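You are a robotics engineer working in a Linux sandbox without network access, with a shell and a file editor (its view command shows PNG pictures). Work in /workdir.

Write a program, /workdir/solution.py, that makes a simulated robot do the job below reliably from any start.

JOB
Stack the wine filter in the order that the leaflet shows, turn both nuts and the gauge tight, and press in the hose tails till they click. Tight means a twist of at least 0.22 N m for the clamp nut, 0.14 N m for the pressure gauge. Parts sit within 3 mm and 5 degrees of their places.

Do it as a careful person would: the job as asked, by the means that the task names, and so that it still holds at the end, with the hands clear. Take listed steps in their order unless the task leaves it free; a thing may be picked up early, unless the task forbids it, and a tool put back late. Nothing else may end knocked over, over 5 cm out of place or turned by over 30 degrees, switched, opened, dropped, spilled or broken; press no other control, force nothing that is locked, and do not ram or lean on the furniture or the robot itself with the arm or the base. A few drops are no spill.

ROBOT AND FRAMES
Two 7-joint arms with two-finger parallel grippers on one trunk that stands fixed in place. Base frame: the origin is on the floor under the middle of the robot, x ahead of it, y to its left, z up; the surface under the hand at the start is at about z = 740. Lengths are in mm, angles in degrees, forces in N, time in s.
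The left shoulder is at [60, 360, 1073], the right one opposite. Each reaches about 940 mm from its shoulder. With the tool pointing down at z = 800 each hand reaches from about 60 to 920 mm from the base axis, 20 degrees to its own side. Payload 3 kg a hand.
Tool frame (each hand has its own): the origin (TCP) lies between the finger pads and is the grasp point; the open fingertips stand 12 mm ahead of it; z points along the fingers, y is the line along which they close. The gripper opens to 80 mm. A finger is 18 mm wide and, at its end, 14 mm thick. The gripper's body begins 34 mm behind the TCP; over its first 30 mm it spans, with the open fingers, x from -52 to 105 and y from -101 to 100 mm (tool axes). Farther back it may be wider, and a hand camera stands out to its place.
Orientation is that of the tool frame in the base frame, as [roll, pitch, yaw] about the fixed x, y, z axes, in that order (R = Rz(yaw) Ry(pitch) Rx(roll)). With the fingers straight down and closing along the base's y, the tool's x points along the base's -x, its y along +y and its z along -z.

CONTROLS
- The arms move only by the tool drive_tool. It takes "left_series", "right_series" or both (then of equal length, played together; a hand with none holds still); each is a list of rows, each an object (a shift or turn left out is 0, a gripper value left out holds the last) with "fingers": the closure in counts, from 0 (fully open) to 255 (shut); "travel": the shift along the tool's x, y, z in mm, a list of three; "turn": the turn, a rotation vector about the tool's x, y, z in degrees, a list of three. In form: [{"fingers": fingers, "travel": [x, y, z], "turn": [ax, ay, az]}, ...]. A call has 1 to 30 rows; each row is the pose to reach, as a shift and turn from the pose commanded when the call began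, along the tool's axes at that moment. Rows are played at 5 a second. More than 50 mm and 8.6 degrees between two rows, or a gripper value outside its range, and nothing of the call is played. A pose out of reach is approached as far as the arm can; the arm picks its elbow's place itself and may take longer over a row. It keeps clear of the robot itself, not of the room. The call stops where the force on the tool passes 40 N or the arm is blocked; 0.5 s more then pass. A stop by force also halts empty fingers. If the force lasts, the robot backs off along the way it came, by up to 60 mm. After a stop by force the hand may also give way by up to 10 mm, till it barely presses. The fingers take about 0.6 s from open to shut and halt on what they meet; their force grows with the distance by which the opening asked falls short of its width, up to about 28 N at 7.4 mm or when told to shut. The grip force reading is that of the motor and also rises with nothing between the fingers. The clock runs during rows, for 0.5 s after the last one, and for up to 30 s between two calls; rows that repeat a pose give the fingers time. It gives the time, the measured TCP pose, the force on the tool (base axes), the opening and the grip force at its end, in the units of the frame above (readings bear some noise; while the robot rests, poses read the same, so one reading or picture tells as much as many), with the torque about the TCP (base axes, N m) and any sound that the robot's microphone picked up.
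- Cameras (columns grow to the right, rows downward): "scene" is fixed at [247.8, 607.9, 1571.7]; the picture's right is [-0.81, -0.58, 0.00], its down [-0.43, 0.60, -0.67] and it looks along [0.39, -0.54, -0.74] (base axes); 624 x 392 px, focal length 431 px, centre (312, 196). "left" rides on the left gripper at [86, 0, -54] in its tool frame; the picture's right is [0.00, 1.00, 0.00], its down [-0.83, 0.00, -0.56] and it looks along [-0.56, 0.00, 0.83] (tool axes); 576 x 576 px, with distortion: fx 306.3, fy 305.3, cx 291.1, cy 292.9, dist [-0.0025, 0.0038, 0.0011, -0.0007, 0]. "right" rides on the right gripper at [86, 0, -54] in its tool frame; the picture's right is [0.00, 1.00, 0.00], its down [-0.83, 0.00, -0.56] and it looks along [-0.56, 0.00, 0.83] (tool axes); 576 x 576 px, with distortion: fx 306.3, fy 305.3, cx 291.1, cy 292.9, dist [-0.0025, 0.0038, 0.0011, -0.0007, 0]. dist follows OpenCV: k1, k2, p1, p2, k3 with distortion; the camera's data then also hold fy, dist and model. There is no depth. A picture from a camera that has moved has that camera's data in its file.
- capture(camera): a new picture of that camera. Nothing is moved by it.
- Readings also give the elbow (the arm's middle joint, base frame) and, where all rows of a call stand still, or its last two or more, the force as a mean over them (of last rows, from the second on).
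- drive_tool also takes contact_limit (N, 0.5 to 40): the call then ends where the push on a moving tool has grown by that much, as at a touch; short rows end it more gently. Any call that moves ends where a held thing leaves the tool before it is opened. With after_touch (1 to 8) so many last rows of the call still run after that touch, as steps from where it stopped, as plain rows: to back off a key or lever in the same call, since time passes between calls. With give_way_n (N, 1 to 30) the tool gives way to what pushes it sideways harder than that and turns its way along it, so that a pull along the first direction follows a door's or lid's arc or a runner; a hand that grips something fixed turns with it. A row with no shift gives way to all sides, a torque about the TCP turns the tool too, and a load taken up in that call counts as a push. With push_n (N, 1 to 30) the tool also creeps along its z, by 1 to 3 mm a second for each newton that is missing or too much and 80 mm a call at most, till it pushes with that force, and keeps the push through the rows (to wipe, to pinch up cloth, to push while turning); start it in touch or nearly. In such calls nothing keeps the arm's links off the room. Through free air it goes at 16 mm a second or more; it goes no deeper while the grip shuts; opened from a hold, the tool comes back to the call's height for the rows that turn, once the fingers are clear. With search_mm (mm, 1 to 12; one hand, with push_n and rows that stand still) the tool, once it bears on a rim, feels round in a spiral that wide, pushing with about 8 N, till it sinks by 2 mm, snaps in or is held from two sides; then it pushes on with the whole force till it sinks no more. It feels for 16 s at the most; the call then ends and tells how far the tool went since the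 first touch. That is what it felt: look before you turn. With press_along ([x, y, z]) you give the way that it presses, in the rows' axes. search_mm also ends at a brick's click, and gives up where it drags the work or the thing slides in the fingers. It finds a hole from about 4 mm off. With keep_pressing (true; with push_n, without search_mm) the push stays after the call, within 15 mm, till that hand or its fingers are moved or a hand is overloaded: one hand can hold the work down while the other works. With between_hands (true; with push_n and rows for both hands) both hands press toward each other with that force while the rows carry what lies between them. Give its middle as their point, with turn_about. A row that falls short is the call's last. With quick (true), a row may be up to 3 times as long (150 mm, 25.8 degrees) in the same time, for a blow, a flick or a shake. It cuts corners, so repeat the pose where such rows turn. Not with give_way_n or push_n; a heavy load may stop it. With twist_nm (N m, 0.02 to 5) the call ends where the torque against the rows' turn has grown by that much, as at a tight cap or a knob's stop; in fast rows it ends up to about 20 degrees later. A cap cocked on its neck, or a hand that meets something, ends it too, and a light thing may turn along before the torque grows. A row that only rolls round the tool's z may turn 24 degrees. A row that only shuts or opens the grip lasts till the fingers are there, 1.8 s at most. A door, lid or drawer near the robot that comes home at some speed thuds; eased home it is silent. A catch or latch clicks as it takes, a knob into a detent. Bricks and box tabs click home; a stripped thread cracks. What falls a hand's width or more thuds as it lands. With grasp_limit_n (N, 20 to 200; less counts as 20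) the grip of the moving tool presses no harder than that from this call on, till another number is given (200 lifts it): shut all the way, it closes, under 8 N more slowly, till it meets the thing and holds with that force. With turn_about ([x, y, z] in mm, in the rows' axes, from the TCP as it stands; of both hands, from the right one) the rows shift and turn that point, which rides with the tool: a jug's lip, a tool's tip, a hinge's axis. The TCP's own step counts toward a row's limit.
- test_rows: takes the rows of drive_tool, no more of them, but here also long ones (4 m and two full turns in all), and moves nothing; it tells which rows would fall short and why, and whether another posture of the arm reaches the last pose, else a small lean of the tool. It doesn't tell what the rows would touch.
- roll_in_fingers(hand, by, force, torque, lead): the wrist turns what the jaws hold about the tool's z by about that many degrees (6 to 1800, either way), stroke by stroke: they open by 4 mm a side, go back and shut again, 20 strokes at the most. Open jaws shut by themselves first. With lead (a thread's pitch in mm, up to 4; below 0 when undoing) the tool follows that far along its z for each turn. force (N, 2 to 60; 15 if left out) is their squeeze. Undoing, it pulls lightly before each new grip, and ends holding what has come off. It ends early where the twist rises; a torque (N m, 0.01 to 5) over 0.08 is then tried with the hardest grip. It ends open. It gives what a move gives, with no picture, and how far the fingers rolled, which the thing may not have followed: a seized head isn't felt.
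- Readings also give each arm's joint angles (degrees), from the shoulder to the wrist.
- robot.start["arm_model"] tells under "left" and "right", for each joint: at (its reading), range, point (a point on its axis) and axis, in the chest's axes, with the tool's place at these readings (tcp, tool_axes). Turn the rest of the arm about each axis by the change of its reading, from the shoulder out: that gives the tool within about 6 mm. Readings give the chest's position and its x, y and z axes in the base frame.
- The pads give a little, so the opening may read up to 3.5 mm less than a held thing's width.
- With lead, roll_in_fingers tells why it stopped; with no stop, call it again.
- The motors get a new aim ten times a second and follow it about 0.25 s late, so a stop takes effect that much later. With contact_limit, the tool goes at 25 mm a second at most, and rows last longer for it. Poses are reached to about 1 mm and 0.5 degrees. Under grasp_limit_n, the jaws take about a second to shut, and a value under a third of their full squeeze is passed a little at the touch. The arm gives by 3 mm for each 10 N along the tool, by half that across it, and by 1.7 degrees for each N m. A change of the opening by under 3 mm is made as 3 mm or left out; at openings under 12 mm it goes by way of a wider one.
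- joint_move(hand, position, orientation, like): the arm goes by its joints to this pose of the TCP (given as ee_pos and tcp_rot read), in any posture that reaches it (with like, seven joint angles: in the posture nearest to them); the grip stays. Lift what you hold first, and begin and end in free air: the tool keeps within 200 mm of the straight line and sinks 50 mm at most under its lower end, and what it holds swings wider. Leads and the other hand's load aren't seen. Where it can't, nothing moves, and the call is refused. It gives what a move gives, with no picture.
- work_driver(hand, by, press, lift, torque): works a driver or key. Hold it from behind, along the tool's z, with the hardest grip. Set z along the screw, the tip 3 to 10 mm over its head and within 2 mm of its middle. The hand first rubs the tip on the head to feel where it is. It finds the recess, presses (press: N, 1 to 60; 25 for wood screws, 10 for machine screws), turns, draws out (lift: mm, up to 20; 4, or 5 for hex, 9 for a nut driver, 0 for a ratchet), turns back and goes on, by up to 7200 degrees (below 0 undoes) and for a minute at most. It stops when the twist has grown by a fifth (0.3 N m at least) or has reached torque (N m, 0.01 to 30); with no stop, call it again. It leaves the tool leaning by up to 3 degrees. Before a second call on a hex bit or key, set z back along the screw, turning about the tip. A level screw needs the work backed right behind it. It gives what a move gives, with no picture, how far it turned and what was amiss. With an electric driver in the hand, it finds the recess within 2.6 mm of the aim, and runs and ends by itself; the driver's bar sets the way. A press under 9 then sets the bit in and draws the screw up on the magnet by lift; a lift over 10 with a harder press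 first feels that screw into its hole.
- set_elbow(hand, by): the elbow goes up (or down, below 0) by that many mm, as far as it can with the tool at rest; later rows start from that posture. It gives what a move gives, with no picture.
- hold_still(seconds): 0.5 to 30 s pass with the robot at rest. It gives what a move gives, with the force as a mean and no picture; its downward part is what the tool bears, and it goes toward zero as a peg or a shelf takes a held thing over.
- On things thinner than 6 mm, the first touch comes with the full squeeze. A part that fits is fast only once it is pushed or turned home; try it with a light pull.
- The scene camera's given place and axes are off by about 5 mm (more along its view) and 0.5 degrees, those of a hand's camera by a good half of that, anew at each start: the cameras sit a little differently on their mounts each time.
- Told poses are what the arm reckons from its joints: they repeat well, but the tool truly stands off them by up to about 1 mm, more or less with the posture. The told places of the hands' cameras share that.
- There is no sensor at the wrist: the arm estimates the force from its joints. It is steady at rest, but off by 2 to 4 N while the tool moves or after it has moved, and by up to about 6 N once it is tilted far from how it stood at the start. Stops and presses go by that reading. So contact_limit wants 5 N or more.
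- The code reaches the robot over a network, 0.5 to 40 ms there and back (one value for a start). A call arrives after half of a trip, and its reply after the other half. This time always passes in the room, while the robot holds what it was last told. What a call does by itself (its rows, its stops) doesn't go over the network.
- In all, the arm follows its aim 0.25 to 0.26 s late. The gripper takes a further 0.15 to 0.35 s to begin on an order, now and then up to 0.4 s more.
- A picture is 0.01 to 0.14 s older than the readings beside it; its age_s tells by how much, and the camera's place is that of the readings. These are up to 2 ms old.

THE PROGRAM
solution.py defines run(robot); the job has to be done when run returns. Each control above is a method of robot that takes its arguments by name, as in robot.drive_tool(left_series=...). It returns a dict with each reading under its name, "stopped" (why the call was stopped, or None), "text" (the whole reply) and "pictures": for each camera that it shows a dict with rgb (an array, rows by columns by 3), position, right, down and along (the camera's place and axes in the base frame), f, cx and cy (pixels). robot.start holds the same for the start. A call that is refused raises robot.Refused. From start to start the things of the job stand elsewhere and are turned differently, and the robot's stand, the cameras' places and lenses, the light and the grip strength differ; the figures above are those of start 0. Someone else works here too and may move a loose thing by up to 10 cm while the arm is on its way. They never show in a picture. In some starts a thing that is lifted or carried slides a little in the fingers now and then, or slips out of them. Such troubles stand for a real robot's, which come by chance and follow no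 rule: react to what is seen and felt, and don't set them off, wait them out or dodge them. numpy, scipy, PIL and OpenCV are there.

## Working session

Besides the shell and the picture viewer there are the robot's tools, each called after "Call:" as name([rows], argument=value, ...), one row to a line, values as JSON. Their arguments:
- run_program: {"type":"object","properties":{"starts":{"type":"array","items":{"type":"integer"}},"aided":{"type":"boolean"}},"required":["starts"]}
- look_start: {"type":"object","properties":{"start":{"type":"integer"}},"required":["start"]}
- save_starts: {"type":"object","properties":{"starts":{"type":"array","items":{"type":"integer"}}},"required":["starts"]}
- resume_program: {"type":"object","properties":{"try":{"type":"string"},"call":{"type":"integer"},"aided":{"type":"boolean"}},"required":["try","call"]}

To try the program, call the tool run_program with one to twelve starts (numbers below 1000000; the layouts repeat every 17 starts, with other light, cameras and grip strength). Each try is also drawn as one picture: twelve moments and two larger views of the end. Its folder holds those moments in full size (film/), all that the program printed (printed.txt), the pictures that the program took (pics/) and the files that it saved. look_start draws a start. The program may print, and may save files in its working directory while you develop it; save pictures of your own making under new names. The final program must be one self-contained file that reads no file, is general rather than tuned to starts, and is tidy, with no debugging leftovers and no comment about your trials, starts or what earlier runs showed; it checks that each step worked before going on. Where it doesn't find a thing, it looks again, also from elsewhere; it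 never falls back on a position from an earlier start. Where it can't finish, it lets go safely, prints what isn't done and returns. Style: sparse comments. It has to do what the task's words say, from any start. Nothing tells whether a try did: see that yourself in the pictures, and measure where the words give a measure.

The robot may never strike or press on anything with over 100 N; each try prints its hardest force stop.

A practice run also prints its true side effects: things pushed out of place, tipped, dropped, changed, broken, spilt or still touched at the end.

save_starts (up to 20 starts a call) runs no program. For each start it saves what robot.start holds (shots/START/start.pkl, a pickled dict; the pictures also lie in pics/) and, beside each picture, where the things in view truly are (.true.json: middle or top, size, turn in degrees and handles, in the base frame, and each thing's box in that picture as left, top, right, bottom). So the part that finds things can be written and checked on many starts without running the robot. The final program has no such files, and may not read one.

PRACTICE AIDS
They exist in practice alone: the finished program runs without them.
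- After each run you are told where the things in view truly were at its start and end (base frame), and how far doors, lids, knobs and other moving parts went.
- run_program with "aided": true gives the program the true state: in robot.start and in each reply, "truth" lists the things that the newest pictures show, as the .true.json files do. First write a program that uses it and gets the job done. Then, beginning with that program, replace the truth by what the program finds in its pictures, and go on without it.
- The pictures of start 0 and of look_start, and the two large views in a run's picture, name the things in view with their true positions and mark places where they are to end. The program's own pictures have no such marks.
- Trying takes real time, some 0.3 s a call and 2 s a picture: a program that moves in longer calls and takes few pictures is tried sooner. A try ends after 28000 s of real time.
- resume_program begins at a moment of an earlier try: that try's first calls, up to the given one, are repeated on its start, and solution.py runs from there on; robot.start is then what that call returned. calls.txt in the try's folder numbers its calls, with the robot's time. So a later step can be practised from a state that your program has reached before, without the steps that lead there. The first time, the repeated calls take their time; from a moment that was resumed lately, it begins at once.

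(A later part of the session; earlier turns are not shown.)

Call:
run_program(starts=[0,1,2,3,4,5,6,7,8,9,10,11])

```text
start 0: the program ran to its end; ended at 20 s after 17 calls; force stops 0; side effects: none; picture: runs/010_start0/film.png
truly, at the start (base frame, mm): white filter disc middle [601.0, -385.0, 759.0], turned -90.0 degrees; blue filter plate middle [548.0, 311.0, 747.0], turned 15.0 degrees; white filter disc middle [664.0, -350.0, 759.0], turned -90.0 degrees; yellow filter plate middle [762.0, 24.0, 747.0], turned -90.0 degrees; black filter disc middle [601.0, -455.0, 759.0], turned -90.0 degrees; blue filter plate middle [542.0, 131.0, 747.0], turned 38.0 degrees; brown filter disc middle [601.0, -315.0, 759.0], turned -90.0 degrees; yellow filter plate middle [731.0, 376.0, 747.0], turned -104.0 degrees; brown filter disc middle [664.0, -420.0, 759.0], turned -90.0 degrees; head plate middle [796.0, -181.0, 753.0], turned -95.0 degrees; spacer middle [742.0, -420.0, 753.0], turned -162.0 degrees; spacer middle [854.0, -355.0, 748.0], turned 146.0 degrees; clamp nut middle [616.0, -611.0, 750.0], turned 69.0 degrees; clamp nut middle [508.0, -421.0, 750.0], turned -66.0 degrees; pressure gauge middle [746.0, -517.0, 760.0], turned 180.0 degrees; red hose tail middle [520.0, -287.0, 751.0], turned 16.0 degrees
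truly, at the end (base frame, mm): white filter disc middle [601.0, -385.0, 759.0], turned -90.0 degrees; blue filter plate middle [548.0, 311.0, 747.0], turned 15.0 degrees; white filter disc middle [664.0, -350.0, 759.0], turned -90.0 degrees; yellow filter plate middle [762.0, 24.0, 747.0], turned -90.0 degrees; black filter disc middle [601.0, -455.0, 759.0], turned -90.0 degrees; blue filter plate middle [542.0, 131.0, 747.0], turned 38.0 degrees; brown filter disc middle [601.0, -315.0, 759.0], turned -90.0 degrees; yellow filter plate middle [731.0, 376.0, 747.0], turned -104.0 degrees; brown filter disc middle [664.0, -420.0, 759.0], turned -90.0 degrees; head plate middle [796.0, -181.0, 753.0], turned -95.0 degrees; spacer middle [742.0, -420.0, 753.0], turned -162.0 degrees; spacer middle [854.0, -355.0, 748.0], turned 146.0 degrees; clamp nut middle [616.0, -611.0, 750.0], turned 69.0 degrees; clamp nut middle [508.0, -421.0, 750.0], turned -66.0 degrees; pressure gauge middle [746.0, -517.0, 760.0], turned 180.0 degrees; red hose tail middle [520.0, -287.0, 751.0], turned 16.0 degrees

start 1: the program ran to its end; ended at 21 s after 17 calls; force stops 0; side effects: none; picture: runs/010_start1/film.png
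truly, at the start (base frame, mm): white filter disc middle [551.0, -135.0, 759.0], turned -90.0 degrees; blue filter plate middle [405.0, 272.0, 747.0], turned 82.0 degrees; white filter disc middle [614.0, -100.0, 759.0], turned -90.0 degrees; yellow filter plate middle [682.0, 350.0, 747.0], turned -6.0 degrees; black filter disc middle [547.0, -204.0, 759.0], turned -95.0 degrees; blue filter plate middle [693.0, 482.0, 747.0], turned 93.0 degrees; brown filter disc middle [551.0, -69.0, 759.0], turned -89.0 degrees; yellow filter plate middle [493.0, 444.0, 747.0], turned 38.0 degrees; brown filter disc middle [614.0, -170.0, 759.0], turned -90.0 degrees; head plate middle [445.0, 42.0, 753.0], turned -4.0 degrees; spacer middle [716.0, 273.0, 748.0], turned -46.0 degrees; spacer middle [889.0, -91.0, 748.0], turned -2.0 degrees; clamp nut middle [770.0, 127.0, 750.0], turned -85.0 degrees; clamp nut middle [741.0, 25.0, 750.0], turned -103.0 degrees; pressure gauge middle [710.0, 128.0, 759.0], turned -42.0 degrees; red hose tail middle [604.0, -349.0, 751.0], turned -47.0 degrees
truly, at the end (base frame, mm): white filter disc middle [551.0, -135.0, 759.0], turned -90.0 degrees; blue filter plate middle [405.0, 272.0, 747.0], turned 82.0 degrees; white filter disc middle [614.0, -100.0, 759.0], turned -90.0 degrees; yellow filter plate middle [682.0, 350.0, 747.0], turned -6.0 degrees; black filter disc middle [547.0, -204.0, 759.0], turned -95.0 degrees; blue filter plate middle [693.0, 482.0, 747.0], turned 93.0 degrees; brown filter disc middle [551.0, -69.0, 759.0], turned -89.0 degrees; yellow filter plate middle [493.0, 444.0, 747.0], turned 38.0 degrees; brown filter disc middle [614.0, -170.0, 759.0], turned -90.0 degrees; head plate middle [445.0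, 42.0, 753.0], turned -4.0 degrees; spacer middle [716.0, 273.0, 748.0], turned -46.0 degrees; spacer middle [889.0, -91.0, 748.0], turned -2.0 degrees; clamp nut middle [770.0, 127.0, 750.0], turned -85.0 degrees; clamp nut middle [741.0, 25.0, 750.0], turned -103.0 degrees; pressure gauge middle [710.0, 128.0, 759.0], turned -42.0 degrees; red hose tail middle [604.0, -349.0, 751.0], turned -47.0 degrees

start 2: the program ran to its end; ended at 20 s after 17 calls; force stops 0; side effects: none; picture: runs/010_start2/film.png
truly, at the start (base frame, mm): white filter disc middle [601.0, -185.0, 759.0], turned -90.0 degrees; blue filter plate middle [709.0, 541.0, 747.0], turned 162.0 degrees; white filter disc middle [664.0, -150.0, 759.0], turned -90.0 degrees; yellow filter plate middle [783.0, 137.0, 747.0], turned 64.0 degrees; black filter disc middle [601.0, -255.0, 759.0], turned -90.0 degrees; blue filter plate middle [578.0, 340.0, 747.0], turned -158.0 degrees; brown filter disc middle [601.0, -115.0, 759.0], turned -90.0 degrees; yellow filter plate middle [613.0, 692.0, 747.0], turned 172.0 degrees; brown filter disc middle [664.0, -220.0, 759.0], turned -90.0 degrees; head plate middle [597.0, -18.0, 753.0], turned -161.0 degrees; spacer middle [489.0, -251.0, 748.0], turned -34.0 degrees; spacer middle [640.0, -372.0, 748.0], turned 55.0 degrees; clamp nut middle [743.0, -85.0, 755.0], turned 126.0 degrees; clamp nut middle [887.0, -151.0, 750.0], turned -43.0 degrees; pressure gauge middle [883.0, -78.0, 759.0], turned 101.0 degrees; red hose tail middle [778.0, -18.0, 751.0], turned 79.0 degrees
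truly, at the end (base frame, mm): white filter disc middle [601.0, -185.0, 759.0], turned -90.0 degrees; blue filter plate middle [709.0, 541.0, 747.0], turned 162.0 degrees; white filter disc middle [664.0, -150.0, 759.0], turned -90.0 degrees; yellow filter plate middle [783.0, 137.0, 747.0], turned 64.0 degrees; black filter disc middle [601.0, -255.0, 759.0], turned -90.0 degrees; blue filter plate middle [578.0, 340.0, 747.0], turned -158.0 degrees; brown filter disc middle [601.0, -115.0, 759.0], turned -90.0 degrees; yellow filter plate middle [613.0, 692.0, 747.0], turned 172.0 degrees; brown filter disc middle [664.0, -220.0, 759.0], turned -90.0 degrees; head plate middle [597.0, -18.0, 753.0], turned -161.0 degrees; spacer middle [489.0, -251.0, 748.0], turned -34.0 degrees; spacer middle [640.0, -372.0, 748.0], turned 55.0 degrees; clamp nut middle [743.0, -85.0, 755.0], turned 126.0 degrees; clamp nut middle [887.0, -151.0, 750.0], turned -43.0 degrees; pressure gauge middle [883.0, -78.0, 759.0], turned 101.0 degrees; red hose tail middle [778.0, -18.0, 751.0], turned 79.0 degrees

start 3: the program ran to its end; ended at 20 s after 17 calls; force stops 0; side effects: none; picture: runs/010_start3/film.png
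truly, at the start (base frame, mm): white filter disc middle [551.0, -235.0, 759.0], turned -90.0 degrees; blue filter plate middle [686.0, 463.0, 747.0], turned 1.0 degrees; white filter disc middle [621.0, -193.0, 759.0], turned -94.0 degrees; yellow filter plate middle [436.0, 287.0, 747.0], turned -103.0 degrees; black filter disc middle [551.0, -305.0, 759.0], turned -90.0 degrees; blue filter plate middle [626.0, 292.0, 747.0], turned -27.0 degrees; brown filter disc middle [555.0, -163.0, 759.0], turned -86.0 degrees; yellow filter plate middle [768.0, 616.0, 747.0], turned -148.0 degrees; brown filter disc middle [621.0, -267.0, 759.0], turned -92.0 degrees; head plate middle [554.0, -52.0, 753.0], turned -8.0 degrees; spacer middle [718.0, 4.0, 748.0], turned 41.0 degrees; spacer middle [331.0, -75.0, 748.0], turned -62.0 degrees; clamp nut middle [839.0, -131.0, 750.0], turned 106.0 degrees; clamp nut middle [447.0, -287.0, 750.0], turned 65.0 degrees; pressure gauge middle [684.0, -350.0, 759.0], turned 1.0 degrees; red hose tail middle [850.0, -278.0, 751.0], turned -137.0 degrees
truly, at the end (base frame, mm): white filter disc middle [551.0, -235.0, 759.0], turned -90.0 degrees; blue filter plate middle [686.0, 463.0, 747.0], turned 1.0 degrees; white filter disc middle [621.0, -193.0, 759.0], turned -94.0 degrees; yellow filter plate middle [436.0, 287.0, 747.0], turned -103.0 degrees; black filter disc middle [551.0, -305.0, 759.0], turned -90.0 degrees; blue filter plate middle [626.0, 292.0, 747.0], turned -27.0 degrees; brown filter disc middle [555.0, -163.0, 759.0], turned -86.0 degrees; yellow filter plate middle [768.0, 616.0, 747.0], turned -148.0 degrees; brown filter disc middle [621.0, -267.0, 759.0], turned -92.0 degrees; head plate middle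 [554.0, -52.0, 753.0], turned -8.0 degrees; spacer middle [718.0, 4.0, 748.0], turned 41.0 degrees; spacer middle [331.0, -75.0, 748.0], turned -62.0 degrees; clamp nut middle [839.0, -131.0, 750.0], turned 106.0 degrees; clamp nut middle [447.0, -287.0, 750.0], turned 65.0 degrees; pressure gauge middle [684.0, -350.0, 759.0], turned 1.0 degrees; red hose tail middle [850.0, -278.0, 751.0], turned -137.0 degrees

start 4: the program ran to its end; ended at 20 s after 17 calls; force stops 0; side effects: none; picture: runs/010_start4/film.png
truly, at the start (base frame, mm): white filter disc middle [601.0, -285.0, 759.0], turned -90.0 degrees; blue filter plate middle [672.0, 417.0, 747.0], turned 166.0 degrees; white filter disc middle [666.0, -247.0, 759.0], turned -90.0 degrees; yellow filter plate middle [783.0, 258.0, 747.0], turned 106.0 degrees; black filter disc middle [601.0, -355.0, 759.0], turned -90.0 degrees; blue filter plate middle [488.0, 252.0, 747.0], turned 25.0 degrees; brown filter disc middle [601.0, -215.0, 759.0], turned -90.0 degrees; yellow filter plate middle [827.0, 559.0, 747.0], turned -145.0 degrees; brown filter disc middle [668.0, -313.0, 759.0], turned -86.0 degrees; head plate middle [389.0, -112.0, 753.0], turned 74.0 degrees; spacer middle [423.0, -240.0, 748.0], turned -52.0 degrees; spacer middle [759.0, -56.0, 748.0], turned -55.0 degrees; clamp nut middle [805.0, -426.0, 750.0], turned -90.0 degrees; clamp nut middle [698.0, -122.0, 750.0], turned -167.0 degrees; pressure gauge middle [781.0, 69.0, 759.0], turned 101.0 degrees; red hose tail middle [636.0, -422.0, 751.0], turned -13.0 degrees
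truly, at the end (base frame, mm): white filter disc middle [601.0, -285.0, 759.0], turned -90.0 degrees; blue filter plate middle [672.0, 417.0, 747.0], turned 166.0 degrees; white filter disc middle [666.0, -247.0, 759.0], turned -90.0 degrees; yellow filter plate middle [783.0, 258.0, 747.0], turned 106.0 degrees; black filter disc middle [601.0, -355.0, 759.0], turned -90.0 degrees; blue filter plate middle [488.0, 252.0, 747.0], turned 25.0 degrees; brown filter disc middle [601.0, -215.0, 759.0], turned -90.0 degrees; yellow filter plate middle [827.0, 559.0, 747.0], turned -145.0 degrees; brown filter disc middle [668.0, -313.0, 759.0], turned -86.0 degrees; head plate middle [389.0, -112.0, 753.0], turned 74.0 degrees; spacer middle [423.0, -240.0, 748.0], turned -52.0 degrees; spacer middle [759.0, -56.0, 748.0], turned -55.0 degrees; clamp nut middle [805.0, -426.0, 750.0], turned -90.0 degrees; clamp nut middle [698.0, -122.0, 750.0], turned -167.0 degrees; pressure gauge middle [781.0, 69.0, 759.0], turned 101.0 degrees; red hose tail middle [636.0, -422.0, 751.0], turned -13.0 degrees

start 5: the program ran to its end; ended at 21 s after 17 calls; force stops 0; side effects: none; picture: runs/010_start5/film.png
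truly, at the start (base frame, mm): white filter disc middle [600.0, -181.0, 759.0], turned -93.0 degrees; blue filter plate middle [654.0, 489.0, 747.0], turned -19.0 degrees; white filter disc middle [664.0, -150.0, 759.0], turned -90.0 degrees; yellow filter plate middle [806.0, 280.0, 747.0], turned -77.0 degrees; black filter disc middle [594.0, -251.0, 759.0], turned -90.0 degrees; blue filter plate middle [516.0, 356.0, 747.0], turned -15.0 degrees; brown filter disc middle [601.0, -115.0, 759.0], turned -90.0 degrees; yellow filter plate middle [711.0, 698.0, 747.0], turned 35.0 degrees; brown filter disc middle [667.0, -227.0, 759.0], turned -94.0 degrees; head plate middle [788.0, 80.0, 753.0], turned -116.0 degrees; spacer middle [433.0, 25.0, 748.0], turned -19.0 degrees; spacer middle [735.0, -285.0, 753.0], turned 59.0 degrees; clamp nut middle [928.0, -207.0, 750.0], turned 62.0 degrees; clamp nut middle [829.0, -44.0, 750.0], turned 76.0 degrees; pressure gauge middle [840.0, -118.0, 759.0], turned -172.0 degrees; red hose tail middle [484.0, -194.0, 751.0], turned -31.0 degrees
truly, at the end (base frame, mm): white filter disc middle [600.0, -181.0, 759.0], turned -93.0 degrees; blue filter plate middle [654.0, 489.0, 747.0], turned -19.0 degrees; white filter disc middle [664.0, -150.0, 759.0], turned -90.0 degrees; yellow filter plate middle [806.0, 280.0, 747.0], turned -77.0 degrees; black filter disc middle [594.0, -251.0, 759.0], turned -90.0 degrees; blue filter plate middle [516.0, 356.0, 747.0], turned -15.0 degrees; brown filter disc middle [601.0, -115.0, 759.0], turned -90.0 degrees; yellow filter plate middle [711.0, 698.0, 747.0], turned 35.0 degrees; brown filter disc middle [667.0, -227.0, 759.0], turned -94.0 degrees; head plate middle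 [788.0, 80.0, 753.0], turned -116.0 degrees; spacer middle [433.0, 25.0, 748.0], turned -19.0 degrees; spacer middle [735.0, -285.0, 753.0], turned 59.0 degrees; clamp nut middle [928.0, -207.0, 750.0], turned 62.0 degrees; clamp nut middle [829.0, -44.0, 750.0], turned 76.0 degrees; pressure gauge middle [840.0, -118.0, 759.0], turned -172.0 degrees; red hose tail middle [484.0, -194.0, 751.0], turned -31.0 degrees

start 6: the program ran to its end; ended at 20 s after 17 calls; force stops 0; side effects: none; picture: runs/010_start6/film.png
truly, at the start (base frame, mm): white filter disc middle [551.0, -335.0, 759.0], turned -90.0 degrees; blue filter plate middle [502.0, 362.0, 747.0], turned 172.0 degrees; white filter disc middle [614.0, -300.0, 759.0], turned -90.0 degrees; yellow filter plate middle [536.0, 207.0, 747.0], turned -3.0 degrees; black filter disc middle [551.0, -405.0, 759.0], turned -90.0 degrees; blue filter plate middle [697.0, 310.0, 747.0], turned 74.0 degrees; brown filter disc middle [551.0, -265.0, 759.0], turned -90.0 degrees; yellow filter plate middle [571.0, 524.0, 747.0], turned 72.0 degrees; brown filter disc middle [618.0, -376.0, 759.0], turned -82.0 degrees; head plate middle [600.0, -159.0, 753.0], turned 8.0 degrees; spacer middle [745.0, -464.0, 748.0], turned 176.0 degrees; spacer middle [495.0, -548.0, 748.0], turned -114.0 degrees; clamp nut middle [445.0, -349.0, 750.0], turned 58.0 degrees; clamp nut middle [832.0, -307.0, 750.0], turned -168.0 degrees; pressure gauge middle [721.0, -291.0, 764.0], turned -80.0 degrees; red hose tail middle [716.0, 37.0, 751.0], turned 3.0 degrees
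truly, at the end (base frame, mm): white filter disc middle [551.0, -335.0, 759.0], turned -90.0 degrees; blue filter plate middle [502.0, 362.0, 747.0], turned 172.0 degrees; white filter disc middle [614.0, -300.0, 759.0], turned -90.0 degrees; yellow filter plate middle [536.0, 207.0, 747.0], turned -3.0 degrees; black filter disc middle [551.0, -405.0, 759.0], turned -90.0 degrees; blue filter plate middle [697.0, 310.0, 747.0], turned 74.0 degrees; brown filter disc middle [551.0, -265.0, 759.0], turned -90.0 degrees; yellow filter plate middle [571.0, 524.0, 747.0], turned 72.0 degrees; brown filter disc middle [618.0, -376.0, 759.0], turned -82.0 degrees; head plate middle [600.0, -159.0, 753.0], turned 8.0 degrees; spacer middle [745.0, -464.0, 748.0], turned 176.0 degrees; spacer middle [495.0, -548.0, 748.0], turned -114.0 degrees; clamp nut middle [445.0, -349.0, 750.0], turned 58.0 degrees; clamp nut middle [832.0, -307.0, 750.0], turned -168.0 degrees; pressure gauge middle [721.0, -291.0, 764.0], turned -80.0 degrees; red hose tail middle [716.0, 37.0, 751.0], turned 3.0 degrees

start 7: the program ran to its end; ended at 20 s after 17 calls; force stops 0; side effects: none; picture: runs/010_start7/film.png
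truly, at the start (base frame, mm): white filter disc middle [551.0, -385.0, 759.0], turned -90.0 degrees; blue filter plate middle [698.0, 234.0, 747.0], turned -32.0 degrees; white filter disc middle [614.0, -350.0, 759.0], turned -90.0 degrees; yellow filter plate middle [657.0, 122.0, 747.0], turned 0.0 degrees; black filter disc middle [547.0, -456.0, 759.0], turned -89.0 degrees; blue filter plate middle [387.0, 56.0, 747.0], turned 75.0 degrees; brown filter disc middle [547.0, -318.0, 759.0], turned -93.0 degrees; yellow filter plate middle [503.0, 363.0, 747.0], turned -18.0 degrees; brown filter disc middle [622.0, -429.0, 759.0], turned -92.0 degrees; head plate middle [718.0, -76.0, 753.0], turned -101.0 degrees; spacer middle [844.0, -350.0, 748.0], turned 124.0 degrees; spacer middle [441.0, -248.0, 748.0], turned 82.0 degrees; clamp nut middle [717.0, -209.0, 750.0], turned -8.0 degrees; clamp nut middle [397.0, -473.0, 750.0], turned -135.0 degrees; pressure gauge middle [591.0, -196.0, 759.0], turned -25.0 degrees; red hose tail middle [654.0, -517.0, 751.0], turned 170.0 degrees
truly, at the end (base frame, mm): white filter disc middle [551.0, -385.0, 759.0], turned -90.0 degrees; blue filter plate middle [698.0, 234.0, 747.0], turned -32.0 degrees; white filter disc middle [614.0, -350.0, 759.0], turned -90.0 degrees; yellow filter plate middle [657.0, 122.0, 747.0], turned 0.0 degrees; black filter disc middle [547.0, -456.0, 759.0], turned -89.0 degrees; blue filter plate middle [387.0, 56.0, 747.0], turned 75.0 degrees; brown filter disc middle [547.0, -318.0, 759.0], turned -93.0 degrees; yellow filter plate middle [503.0, 363.0, 747.0], turned -18.0 degrees; brown filter disc middle [622.0, -429.0, 759.0], turned -92.0 degrees; head plate middle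 [718.0, -76.0, 753.0], turned -101.0 degrees; spacer middle [844.0, -350.0, 748.0], turned 124.0 degrees; spacer middle [441.0, -248.0, 748.0], turned 82.0 degrees; clamp nut middle [717.0, -209.0, 750.0], turned -8.0 degrees; clamp nut middle [397.0, -473.0, 750.0], turned -135.0 degrees; pressure gauge middle [591.0, -196.0, 759.0], turned -25.0 degrees; red hose tail middle [654.0, -517.0, 751.0], turned 170.0 degrees

start 8: the program ran to its end; ended at 20 s after 17 calls; force stops 0; side effects: none; picture: runs/010_start8/film.png
truly, at the start (base frame, mm): white filter disc middle [551.0, -185.0, 759.0], turned -90.0 degrees; blue filter plate middle [756.0, 532.0, 747.0], turned 0.0 degrees; white filter disc middle [614.0, -150.0, 759.0], turned -90.0 degrees; yellow filter plate middle [663.0, 320.0, 747.0], turned 6.0 degrees; black filter disc middle [551.0, -255.0, 759.0], turned -90.0 degrees; blue filter plate middle [681.0, 426.0, 747.0], turned -8.0 degrees; brown filter disc middle [548.0, -112.0, 759.0], turned -92.0 degrees; yellow filter plate middle [604.0, 692.0, 747.0], turned 168.0 degrees; brown filter disc middle [614.0, -220.0, 759.0], turned -90.0 degrees; head plate middle [431.0, 128.0, 753.0], turned 106.0 degrees; spacer middle [788.0, -55.0, 748.0], turned 175.0 degrees; spacer middle [534.0, -8.0, 748.0], turned -135.0 degrees; clamp nut middle [832.0, -239.0, 750.0], turned 98.0 degrees; clamp nut middle [431.0, 0.0, 750.0], turned -100.0 degrees; pressure gauge middle [728.0, 82.0, 759.0], turned -88.0 degrees; red hose tail middle [640.0, -71.0, 751.0], turned 21.0 degrees
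truly, at the end (base frame, mm): white filter disc middle [551.0, -185.0, 759.0], turned -90.0 degrees; blue filter plate middle [756.0, 532.0, 747.0], turned 0.0 degrees; white filter disc middle [614.0, -150.0, 759.0], turned -90.0 degrees; yellow filter plate middle [663.0, 320.0, 747.0], turned 6.0 degrees; black filter disc middle [551.0, -255.0, 759.0], turned -90.0 degrees; blue filter plate middle [681.0, 426.0, 747.0], turned -8.0 degrees; brown filter disc middle [548.0, -112.0, 759.0], turned -92.0 degrees; yellow filter plate middle [604.0, 692.0, 747.0], turned 168.0 degrees; brown filter disc middle [614.0, -220.0, 759.0], turned -90.0 degrees; head plate middle [431.0, 128.0, 753.0], turned 106.0 degrees; spacer middle [788.0, -55.0, 748.0], turned 175.0 degrees; spacer middle [534.0, -8.0, 748.0], turned -135.0 degrees; clamp nut middle [832.0, -239.0, 750.0], turned 98.0 degrees; clamp nut middle [431.0, 0.0, 750.0], turned -100.0 degrees; pressure gauge middle [728.0, 82.0, 759.0], turned -88.0 degrees; red hose tail middle [640.0, -71.0, 751.0], turned 21.0 degrees

start 9: the program ran to its end; ended at 20 s after 17 calls; force stops 0; side effects: none; picture: runs/010_start9/film.png
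truly, at the start (base frame, mm): white filter disc middle [595.0, -287.0, 759.0], turned -90.0 degrees; blue filter plate middle [648.0, 382.0, 747.0], turned -5.0 degrees; white filter disc middle [670.0, -252.0, 759.0], turned -96.0 degrees; yellow filter plate middle [684.0, 200.0, 747.0], turned -176.0 degrees; black filter disc middle [601.0, -355.0, 759.0], turned -90.0 degrees; blue filter plate middle [674.0, 282.0, 747.0], turned -3.0 degrees; brown filter disc middle [601.0, -215.0, 759.0], turned -90.0 degrees; brown filter disc middle [664.0, -320.0, 759.0], turned -90.0 degrees; head plate middle [547.0, -137.0, 753.0], turned -180.0 degrees; spacer middle [742.0, -69.0, 748.0], turned 126.0 degrees; spacer middle [864.0, -227.0, 748.0], turned -6.0 degrees; clamp nut middle [414.0, -79.0, 750.0], turned 71.0 degrees; clamp nut middle [678.0, -416.0, 750.0], turned 81.0 degrees; pressure gauge middle [749.0, -453.0, 759.0], turned 168.0 degrees; red hose tail middle [940.0, -272.0, 751.0], turned -57.0 degrees; green hose tail middle [428.0, -214.0, 751.0], turned 90.0 degrees
truly, at the end (base frame, mm): white filter disc middle [595.0, -287.0, 759.0], turned -90.0 degrees; blue filter plate middle [648.0, 382.0, 747.0], turned -5.0 degrees; white filter disc middle [670.0, -252.0, 759.0], turned -96.0 degrees; yellow filter plate middle [684.0, 200.0, 747.0], turned -176.0 degrees; black filter disc middle [601.0, -355.0, 759.0], turned -90.0 degrees; blue filter plate middle [674.0, 282.0, 747.0], turned -3.0 degrees; brown filter disc middle [601.0, -215.0, 759.0], turned -90.0 degrees; yellow filter plate middle [667.0, 579.0, 747.0], turned -143.0 degrees; brown filter disc middle [664.0, -320.0, 759.0], turned -90.0 degrees; head plate middle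 [547.0, -137.0, 753.0], turned -180.0 degrees; spacer middle [742.0, -69.0, 748.0], turned 126.0 degrees; spacer middle [864.0, -227.0, 748.0], turned -6.0 degrees; clamp nut middle [414.0, -79.0, 750.0], turned 71.0 degrees; clamp nut middle [678.0, -416.0, 750.0], turned 81.0 degrees; pressure gauge middle [749.0, -453.0, 759.0], turned 168.0 degrees; red hose tail middle [940.0, -272.0, 751.0], turned -57.0 degrees

start 10: the program ran to its end; ended at 19 s after 17 calls; force stops 0; side effects: none; picture: runs/010_start10/film.png
truly, at the start (base frame, mm): white filter disc middle [551.0, -335.0, 759.0], turned -90.0 degrees; blue filter plate middle [800.0, 367.0, 747.0], turned 154.0 degrees; white filter disc middle [617.0, -299.0, 759.0], turned -89.0 degrees; yellow filter plate middle [767.0, 132.0, 747.0], turned 111.0 degrees; black filter disc middle [551.0, -405.0, 759.0], turned -90.0 degrees; blue filter plate middle [484.0, 271.0, 747.0], turned 116.0 degrees; brown filter disc middle [547.0, -264.0, 759.0], turned -87.0 degrees; yellow filter plate middle [560.0, 492.0, 747.0], turned -36.0 degrees; brown filter disc middle [615.0, -377.0, 759.0], turned -92.0 degrees; head plate middle [416.0, -77.0, 753.0], turned 107.0 degrees; spacer middle [799.0, -407.0, 748.0], turned -78.0 degrees; spacer middle [707.0, -391.0, 753.0], turned 19.0 degrees; clamp nut middle [784.0, -511.0, 750.0], turned -79.0 degrees; clamp nut middle [455.0, -446.0, 750.0], turned -178.0 degrees; pressure gauge middle [656.0, -154.0, 759.0], turned 5.0 degrees; red hose tail middle [557.0, -171.0, 751.0], turned 31.0 degrees
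truly, at the end (base frame, mm): white filter disc middle [551.0, -335.0, 759.0], turned -90.0 degrees; blue filter plate middle [800.0, 367.0, 747.0], turned 154.0 degrees; white filter disc middle [617.0, -299.0, 759.0], turned -89.0 degrees; yellow filter plate middle [767.0, 132.0, 747.0], turned 111.0 degrees; black filter disc middle [551.0, -405.0, 759.0], turned -90.0 degrees; blue filter plate middle [484.0, 271.0, 747.0], turned 116.0 degrees; brown filter disc middle [547.0, -264.0, 759.0], turned -87.0 degrees; yellow filter plate middle [560.0, 492.0, 747.0], turned -36.0 degrees; brown filter disc middle [615.0, -377.0, 759.0], turned -92.0 degrees; head plate middle [416.0, -77.0, 753.0], turned 107.0 degrees; spacer middle [799.0, -407.0, 748.0], turned -78.0 degrees; spacer middle [707.0, -391.0, 753.0], turned 19.0 degrees; clamp nut middle [784.0, -511.0, 750.0], turned -79.0 degrees; clamp nut middle [455.0, -446.0, 750.0], turned -178.0 degrees; pressure gauge middle [656.0, -154.0, 759.0], turned 5.0 degrees; red hose tail middle [557.0, -171.0, 751.0], turned 31.0 degrees

start 11: the program ran to its end; ended at 20 s after 17 calls; force stops 0; side effects: none; picture: runs/010_start11/film.png
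truly, at the start (base frame, mm): white filter disc middle [551.0, -185.0, 759.0], turned -90.0 degrees; blue filter plate middle [824.0, 492.0, 747.0], turned 1.0 degrees; white filter disc middle [614.0, -150.0, 759.0], turned -90.0 degrees; yellow filter plate middle [727.0, 299.0, 747.0], turned -179.0 degrees; black filter disc middle [551.0, -255.0, 759.0], turned -90.0 degrees; blue filter plate middle [538.0, 439.0, 747.0], turned -1.0 degrees; brown filter disc middle [549.0, -115.0, 759.0], turned -89.0 degrees; yellow filter plate middle [574.0, 667.0, 747.0], turned -70.0 degrees; brown filter disc middle [614.0, -220.0, 759.0], turned -90.0 degrees; head plate middle [381.0, 12.0, 753.0], turned -94.0 degrees; spacer middle [810.0, -354.0, 748.0], turned 47.0 degrees; spacer middle [521.0, -24.0, 748.0], turned 31.0 degrees; clamp nut middle [890.0, -171.0, 750.0], turned -53.0 degrees; clamp nut middle [826.0, -279.0, 750.0], turned -26.0 degrees; pressure gauge middle [547.0, -345.0, 759.0], turned 69.0 degrees; red hose tail middle [632.0, -351.0, 751.0], turned -78.0 degrees
truly, at the end (base frame, mm): white filter disc middle [551.0, -185.0, 759.0], turned -90.0 degrees; blue filter plate middle [824.0, 492.0, 747.0], turned 1.0 degrees; white filter disc middle [614.0, -150.0, 759.0], turned -90.0 degrees; yellow filter plate middle [727.0, 299.0, 747.0], turned -179.0 degrees; black filter disc middle [551.0, -255.0, 759.0], turned -90.0 degrees; blue filter plate middle [538.0, 439.0, 747.0], turned -1.0 degrees; brown filter disc middle [549.0, -115.0, 759.0], turned -89.0 degrees; yellow filter plate middle [574.0, 667.0, 747.0], turned -70.0 degrees; brown filter disc middle [614.0, -220.0, 759.0], turned -90.0 degrees; head plate middle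 [381.0, 12.0, 753.0], turned -94.0 degrees; spacer middle [810.0, -354.0, 748.0], turned 47.0 degrees; spacer middle [521.0, -24.0, 748.0], turned 31.0 degrees; clamp nut middle [826.0, -279.0, 750.0], turned -26.0 degrees; pressure gauge middle [547.0, -345.0, 759.0], turned 69.0 degrees; red hose tail middle [632.0, -351.0, 751.0], turned -78.0 degrees; green hose tail middle [706.0, 110.0, 751.0], turned -35.0 degrees
```

```bash
cd /workdir && ls && ls dev runs | head -100 && cat dev/p1_core.py
```

```text
dev
pics
runs
shots
solution.py
start0
view
dev:
an1.py
ba0.py
ba1.py
cam.py
cam004.npy
dbg.py
e1.py
e2.py
e3.py
e4.py
e5.py
e6.py
e7.py
e8.py
lib0.py
lib1.py
m_base.py
m_base2.py
m_plate.py
meas.py
mont.py
p1_core.py
p2_shapes.py
poses004.pkl

runs:
002_start1
003_start0
004_start0
005_start0
006_start0
007_start0
008_start0
009_start0
010_start0
010_start1
010_start10
010_start11
010_start2
010_start3
010_start4
010_start5
010_start6
010_start7
010_start8
010_start9
import cv2
import numpy as np
from scipy import ndimage
from scipy.spatial.transform import Rotation

TABLE = 740.0
UP = np.array([0.0, 0.0, 1.0])


# ---------------------------------------------------------------- geometry

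def unit(v):
    return v / (np.linalg.norm(v, axis=-1, keepdims=True) + 1e-12)


def turn(vec):
    return cv2.Rodrigues(np.radians(np.asarray(vec, float)))[0]


def turn_of(R):
    return Rotation.from_matrix(R).as_rotvec(degrees=True)


def pose(p=(0, 0, 0), R=None):
    T = np.eye(4)
    T[:3, 3] = p
    if R is not None:
        T[:3, :3] = R
    return T


def nudge(x):
    return pose(x[:3], turn(x[3:6]))


def flat(p, yaw=0.0):
    return pose(p, turn([0, 0, yaw]))


def inv(T):
    return pose(-T[:3, :3].T @ T[:3, 3], T[:3, :3].T)


def carry(T, P):
    return np.asarray(P, float) @ T[:3, :3].T + T[:3, 3]


def shifted(T, d):
    return pose(T[:3, 3] + d, T[:3, :3])


def heading(v):
    return np.degrees(np.arctan2(v[1], v[0]))


def way(angle):
    return np.array([np.cos(np.radians(angle)), np.sin(np.radians(angle)), 0.0])


def wrap(angle, period=360.0):
    return (angle + period / 2) % period - period / 2


def between(a, b):
    return np.degrees(np.arctan2(np.linalg.norm(np.cross(a, b)), np.dot(a, b)))


def apart(a, b):
    return np.hypot(a[0] - b[0], a[1] - b[1])


def aligning(a, b):
    return turn(unit(np.cross(a, b) + [1e-9, 0, 0]) * between(a, b))


# ---------------------------------------------------------------- shapes

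def cylinder(r, z0, z1, bore=0.0, at=(0, 0)):
    def distance(X):
        rho = np.hypot(X[..., 0] - at[0], X[..., 1] - at[1])
        side = np.maximum(rho - r, bore - rho) if bore else rho - r
        return prism(side, X[..., 2], z0, z1)
    return distance


def block(lo, hi):
    mid, half = (np.array(hi) + lo) / 2, (np.array(hi) - lo) / 2

    def distance(X):
        q = np.abs(X - mid) - half
        return np.linalg.norm(np.maximum(q, 0), axis=-1) + np.minimum(q.max(-1), 0)
    return distance


def prism(side, z, z0, z1):
    cap = np.maximum(z0 - z, z - z1)
    return np.minimum(np.maximum(side, cap), 0) + np.hypot(np.maximum(side, 0), np.maximum(cap, 0))


def lozenge_side(x, y, waist=29.0, tip=12.0, span=65.0):
    x, y = np.abs(x), np.abs(y)
    s = (waist - tip) / span
    c = np.sqrt(1 - s * s)
    along = x * c - y * s
    return np.where(along < 0, np.hypot(x, y) - waist,
                    np.where(along > span * c, np.hypot(x - span, y) - tip, x * s + y * c - waist))


class Shape:
    """Edges and solids of a thing, in its own frame with z along its axis."""

    def __init__(self):
        self.curves, self.flanks, self.solids = [], [], []

    def curve(self, P, T, weight=1.0, dark=False):
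        self.curves.append(np.c_[P, T, np.full(len(P), weight), np.full(len(P), dark)])

    def ring(self, r, z, at=(0, 0), n=40, **how):
        a = np.arange(n) * 2 * np.pi / n
        self.curve(np.c_[at[0] + r * np.cos(a), at[1] + r * np.sin(a), np.full(n, z)],
                   np.c_[-np.sin(a), np.cos(a), np.zeros(n)], **how)

    def line(self, a, b, n=24, **how):
        a, b = np.array(a, float), np.array(b, float)
        self.curve(a + np.linspace(0.06, 0.94, n)[:, None] * (b - a), np.tile(unit(b - a), (n, 1)), **how)

    def lozenge(self, z, waist=29.0, tip=12.0, span=65.0, **how):
        lean = np.arcsin((waist - tip) / span)
        a = np.r_[np.linspace(0.3, 0.9, 2) * lean, np.full(12, lean), lean + np.linspace(0.15, 0.9, 5) * (np.pi / 2 - lean)]
        u = np.r_[0, 0, np.linspace(0.04, 0.96, 12), np.ones(5)]
        r = waist + u * (tip - waist)
        P = np.c_[u * span + r * np.sin(a), r * np.cos(a), np.full(len(a), z)]
        T = np.c_[np.cos(a), -np.sin(a), np.zeros(len(a))]
        for mirror in ((1, 1, 1), (-1, 1, 1), (1, -1, 1), (-1, -1, 1)):
            self.curve(P * mirror, T * mirror, **how)

    def flank(self, r, z0, z1, at=(0, 0), n=6, weight=1.0):
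        self.flanks.append((r, z0, z1, np.array(at, float), n, weight))

    def edges(self, eye):
        rows = list(self.curves)
        for r, z0, z1, at, n, weight in self.flanks:
            to = eye[:2] - at
            spread = np.arccos(min(1.0, r / (np.hypot(*to) + 1e-9)))
            for a in np.arctan2(to[1], to[0]) + np.array([-spread, spread]):
                row = np.tile([at[0] + r * np.cos(a), at[1] + r * np.sin(a), 0, 0, 0, 1, weight * (spread > 0.3), 0], (n, 1))
                row[:, 2] = z0 + (z1 - z0) * (np.arange(n) + 0.5) / n
                rows.append(row)
        return np.vstack(rows)

    def distance(self, X):
        return np.min([solid(X) for solid in self.solids], axis=0)

    def hides(self, P, eye, margin=-0.25):
        span = np.linalg.norm(eye - P, axis=1)
        to = (eye - P) / span[:, None]
        gone = np.full(len(P), 0.6)
        hidden = np.zeros(len(P), bool)
        live = np.arange(len(P))
        for step in range(40):
            d = self.distance(P[live] + to[live] * gone[live, None])
            hidden[live[d < margin]] = True
            gone[live] += np.maximum(d - margin, 0.6 + 0.08 * step)
            live = live[(d >= margin) & (gone[live] < span[live] - 20)]
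            if not len(live):
                break
        return hidden


# ---------------------------------------------------------------- pictures

class View:
    """A picture with the pose of its camera in the base frame."""

    def __init__(self, picture, T):
        self.rgb = np.ascontiguousarray(picture["rgb"])
        self.soft = cv2.GaussianBlur(self.rgb.astype(np.float32), (0, 0), 0.7)
        self.focal = np.array([picture["f"], picture.get("fy", picture["f"])])
        self.centre = np.array([picture["cx"], picture["cy"]])
        self.dist = np.array(picture.get("dist", np.zeros(5)), float)
        self.T = T

    def pixels(self, Q):
        depth = np.maximum(Q[..., 2], 1e-3)
        x, y = np.clip(Q[..., 0] / depth, -3, 3), np.clip(Q[..., 1] / depth, -3, 3)
        k1, k2, p1, p2, k3 = self.dist
        r = x * x + y * y
        s = 1 + r * (k1 + r * (k2 + r * k3))
        return np.stack([x * s + 2 * p1 * x * y + p2 * (r + 2 * x * x),
                         y * s + 2 * p2 * x * y + p1 * (r + 2 * y * y)], -1) * self.focal + self.centre

    def project(self, P):
        return self.pixels(carry(inv(self.T), P))

    def inside(self, uv, border=5):
        h, w = self.rgb.shape[:2]
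        return (uv[..., 0] > border) & (uv[..., 1] > border) & (uv[..., 0] < w - border) & (uv[..., 1] < h - border)

    def sample(self, image, uv, mode=cv2.INTER_LINEAR):
        uv = np.asarray(uv, np.float32)
        return cv2.remap(image, uv[..., 0], uv[..., 1], mode, borderMode=cv2.BORDER_REPLICATE)

    def response(self, uv, normal, dark, reach):
        """Edge strength along each normal, in half pixels from -reach to reach."""
        s = np.arange(-reach - 2.0, reach + 2.1, 0.5)
        line = uv[:, None] + s[:, None] * normal[:, None]
        aside = (normal[:, ::-1] * [-1.1, 1.1])[:, None]
        c = sum(self.sample(self.soft, line + k * aside, cv2.INTER_CUBIC) for k in (-1, 0, 1)) / 3
        step = np.sqrt(((c[:, 5:-3] - c[:, 3:-5]) ** 2).mean(2))
        grey = c.mean(2)
        valley = np.maximum(grey[:, 1:-7] + grey[:, 7:-1] - 2 * grey[:, 4:-4], 0) / 2
        return np.where(dark[:, None], valley, step) * 10 / np.sqrt(grey.mean(1, keepdims=True) + 10)


def nearest_peaks(strength, reach):
    offsets = np.linspace(-reach, reach, strength.shape[1])[1:-1]
    before, mid, after = strength[:, :-2], strength[:, 1:-1], strength[:, 2:]
    merit = np.where((mid >= before) & (mid > after), np.sqrt(mid) * np.exp(-0.5 * (offsets / (0.7 * reach)) ** 2), 0)
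    i, k = np.arange(len(mid)), merit.argmax(1)
    a, b, c = before[i, k], mid[i, k], after[i, k]
    fine = np.clip(0.25 * (a - c) / np.minimum(a - 2 * b + c, -1e-6), -0.25, 0.25)
    return offsets[k] + fine, np.where(merit[i, k] > 0, b, 0)


def visible_edges(view, shape, T, blockers=()):
    """T is the shape's pose in the camera's frame; blockers are (shape, pose in that frame)."""
    eye = inv(T)[:3, 3]
    E = shape.edges(eye)
    Q = carry(T, E[:, :3])
    keep = view.inside(view.pixels(Q), 8) & (Q[:, 2] > 20) & (E[:, 6] > 0)
    E, Q = E[keep], Q[keep]
    keep = ~shape.hides(E[:, :3], eye)
    for other, at in blockers:
        back = inv(at)
        keep[keep] = ~other.hides(carry(back, Q[keep]), back[:3, 3], 0.9)
    E, Q = E[keep], Q[keep]
    uv = view.pixels(Q)
    along = unit(view.pixels(Q + 0.1 * E[:, 3:6] @ T[:3, :3].T) - uv)
    return E, uv, along[:, ::-1] * [-1, 1]


def fit_edges(sights, place, sigma, reaches=(4, 2.5, 1.5, 1.5)):
    """Finds the parameters x, of prior spread sigma, that lay the shapes' edges on those in the pictures.

    sights holds (view, shape, blockers); place(x) gives each shape's pose in its camera's frame.
    Returns x, its spread, and for each sight the share of edge points that were met.
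    """
    sigma = np.asarray(sigma, float)
    x = np.zeros(len(sigma))
    for reach in reaches:
        marks = []
        for (view, shape, blockers), T in zip(sights, place(x)):
            E, uv, normal = visible_edges(view, shape, T, blockers)
            offset, strength = np.zeros((2, len(E)))
            if len(E):
                offset, strength = nearest_peaks(view.response(uv, normal, E[:, 7] > 0, reach), reach)
            marks.append((E[:, :3], uv + offset[:, None] * normal, normal,
                          E[:, 6] * np.clip((strength - 1.5) / 6, 0, 1), E[:, 6]))

        def misses(x):
            return np.concatenate([((sight[0].pixels(carry(T, m[0])) - m[1]) * m[2]).sum(1)
                                   for sight, T, m in zip(sights, place(x), marks)])

        trust = np.concatenate([m[3] for m in marks])
        r0 = misses(x)
        J = np.stack([(misses(x + 0.01 * e) - r0) / 0.01 for e in np.eye(len(x))], 1)
        step = np.zeros(len(x))
        for scale in np.geomspace(0.6 * reach, max(0.45, 0.2 * reach), 6):
            w = trust / (1 + ((r0 + J @ step) / scale) ** 2) ** 2
            H = J.T @ (w[:, None] * J) + np.diag(sigma ** -2)
            step = -np.linalg.solve(H, J.T @ (w * r0) + x / sigma ** 2)
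        x = x + step
    close = np.split(np.exp(-0.5 * (misses(x) / 0.7) ** 2), np.cumsum([len(m[0]) for m in marks])[:-1])
    met = [float((c * m[3]).sum() / max(m[4].sum(), 20)) for c, m in zip(close, marks)]
    return x, np.sqrt(np.diag(np.linalg.inv(H))), met
```

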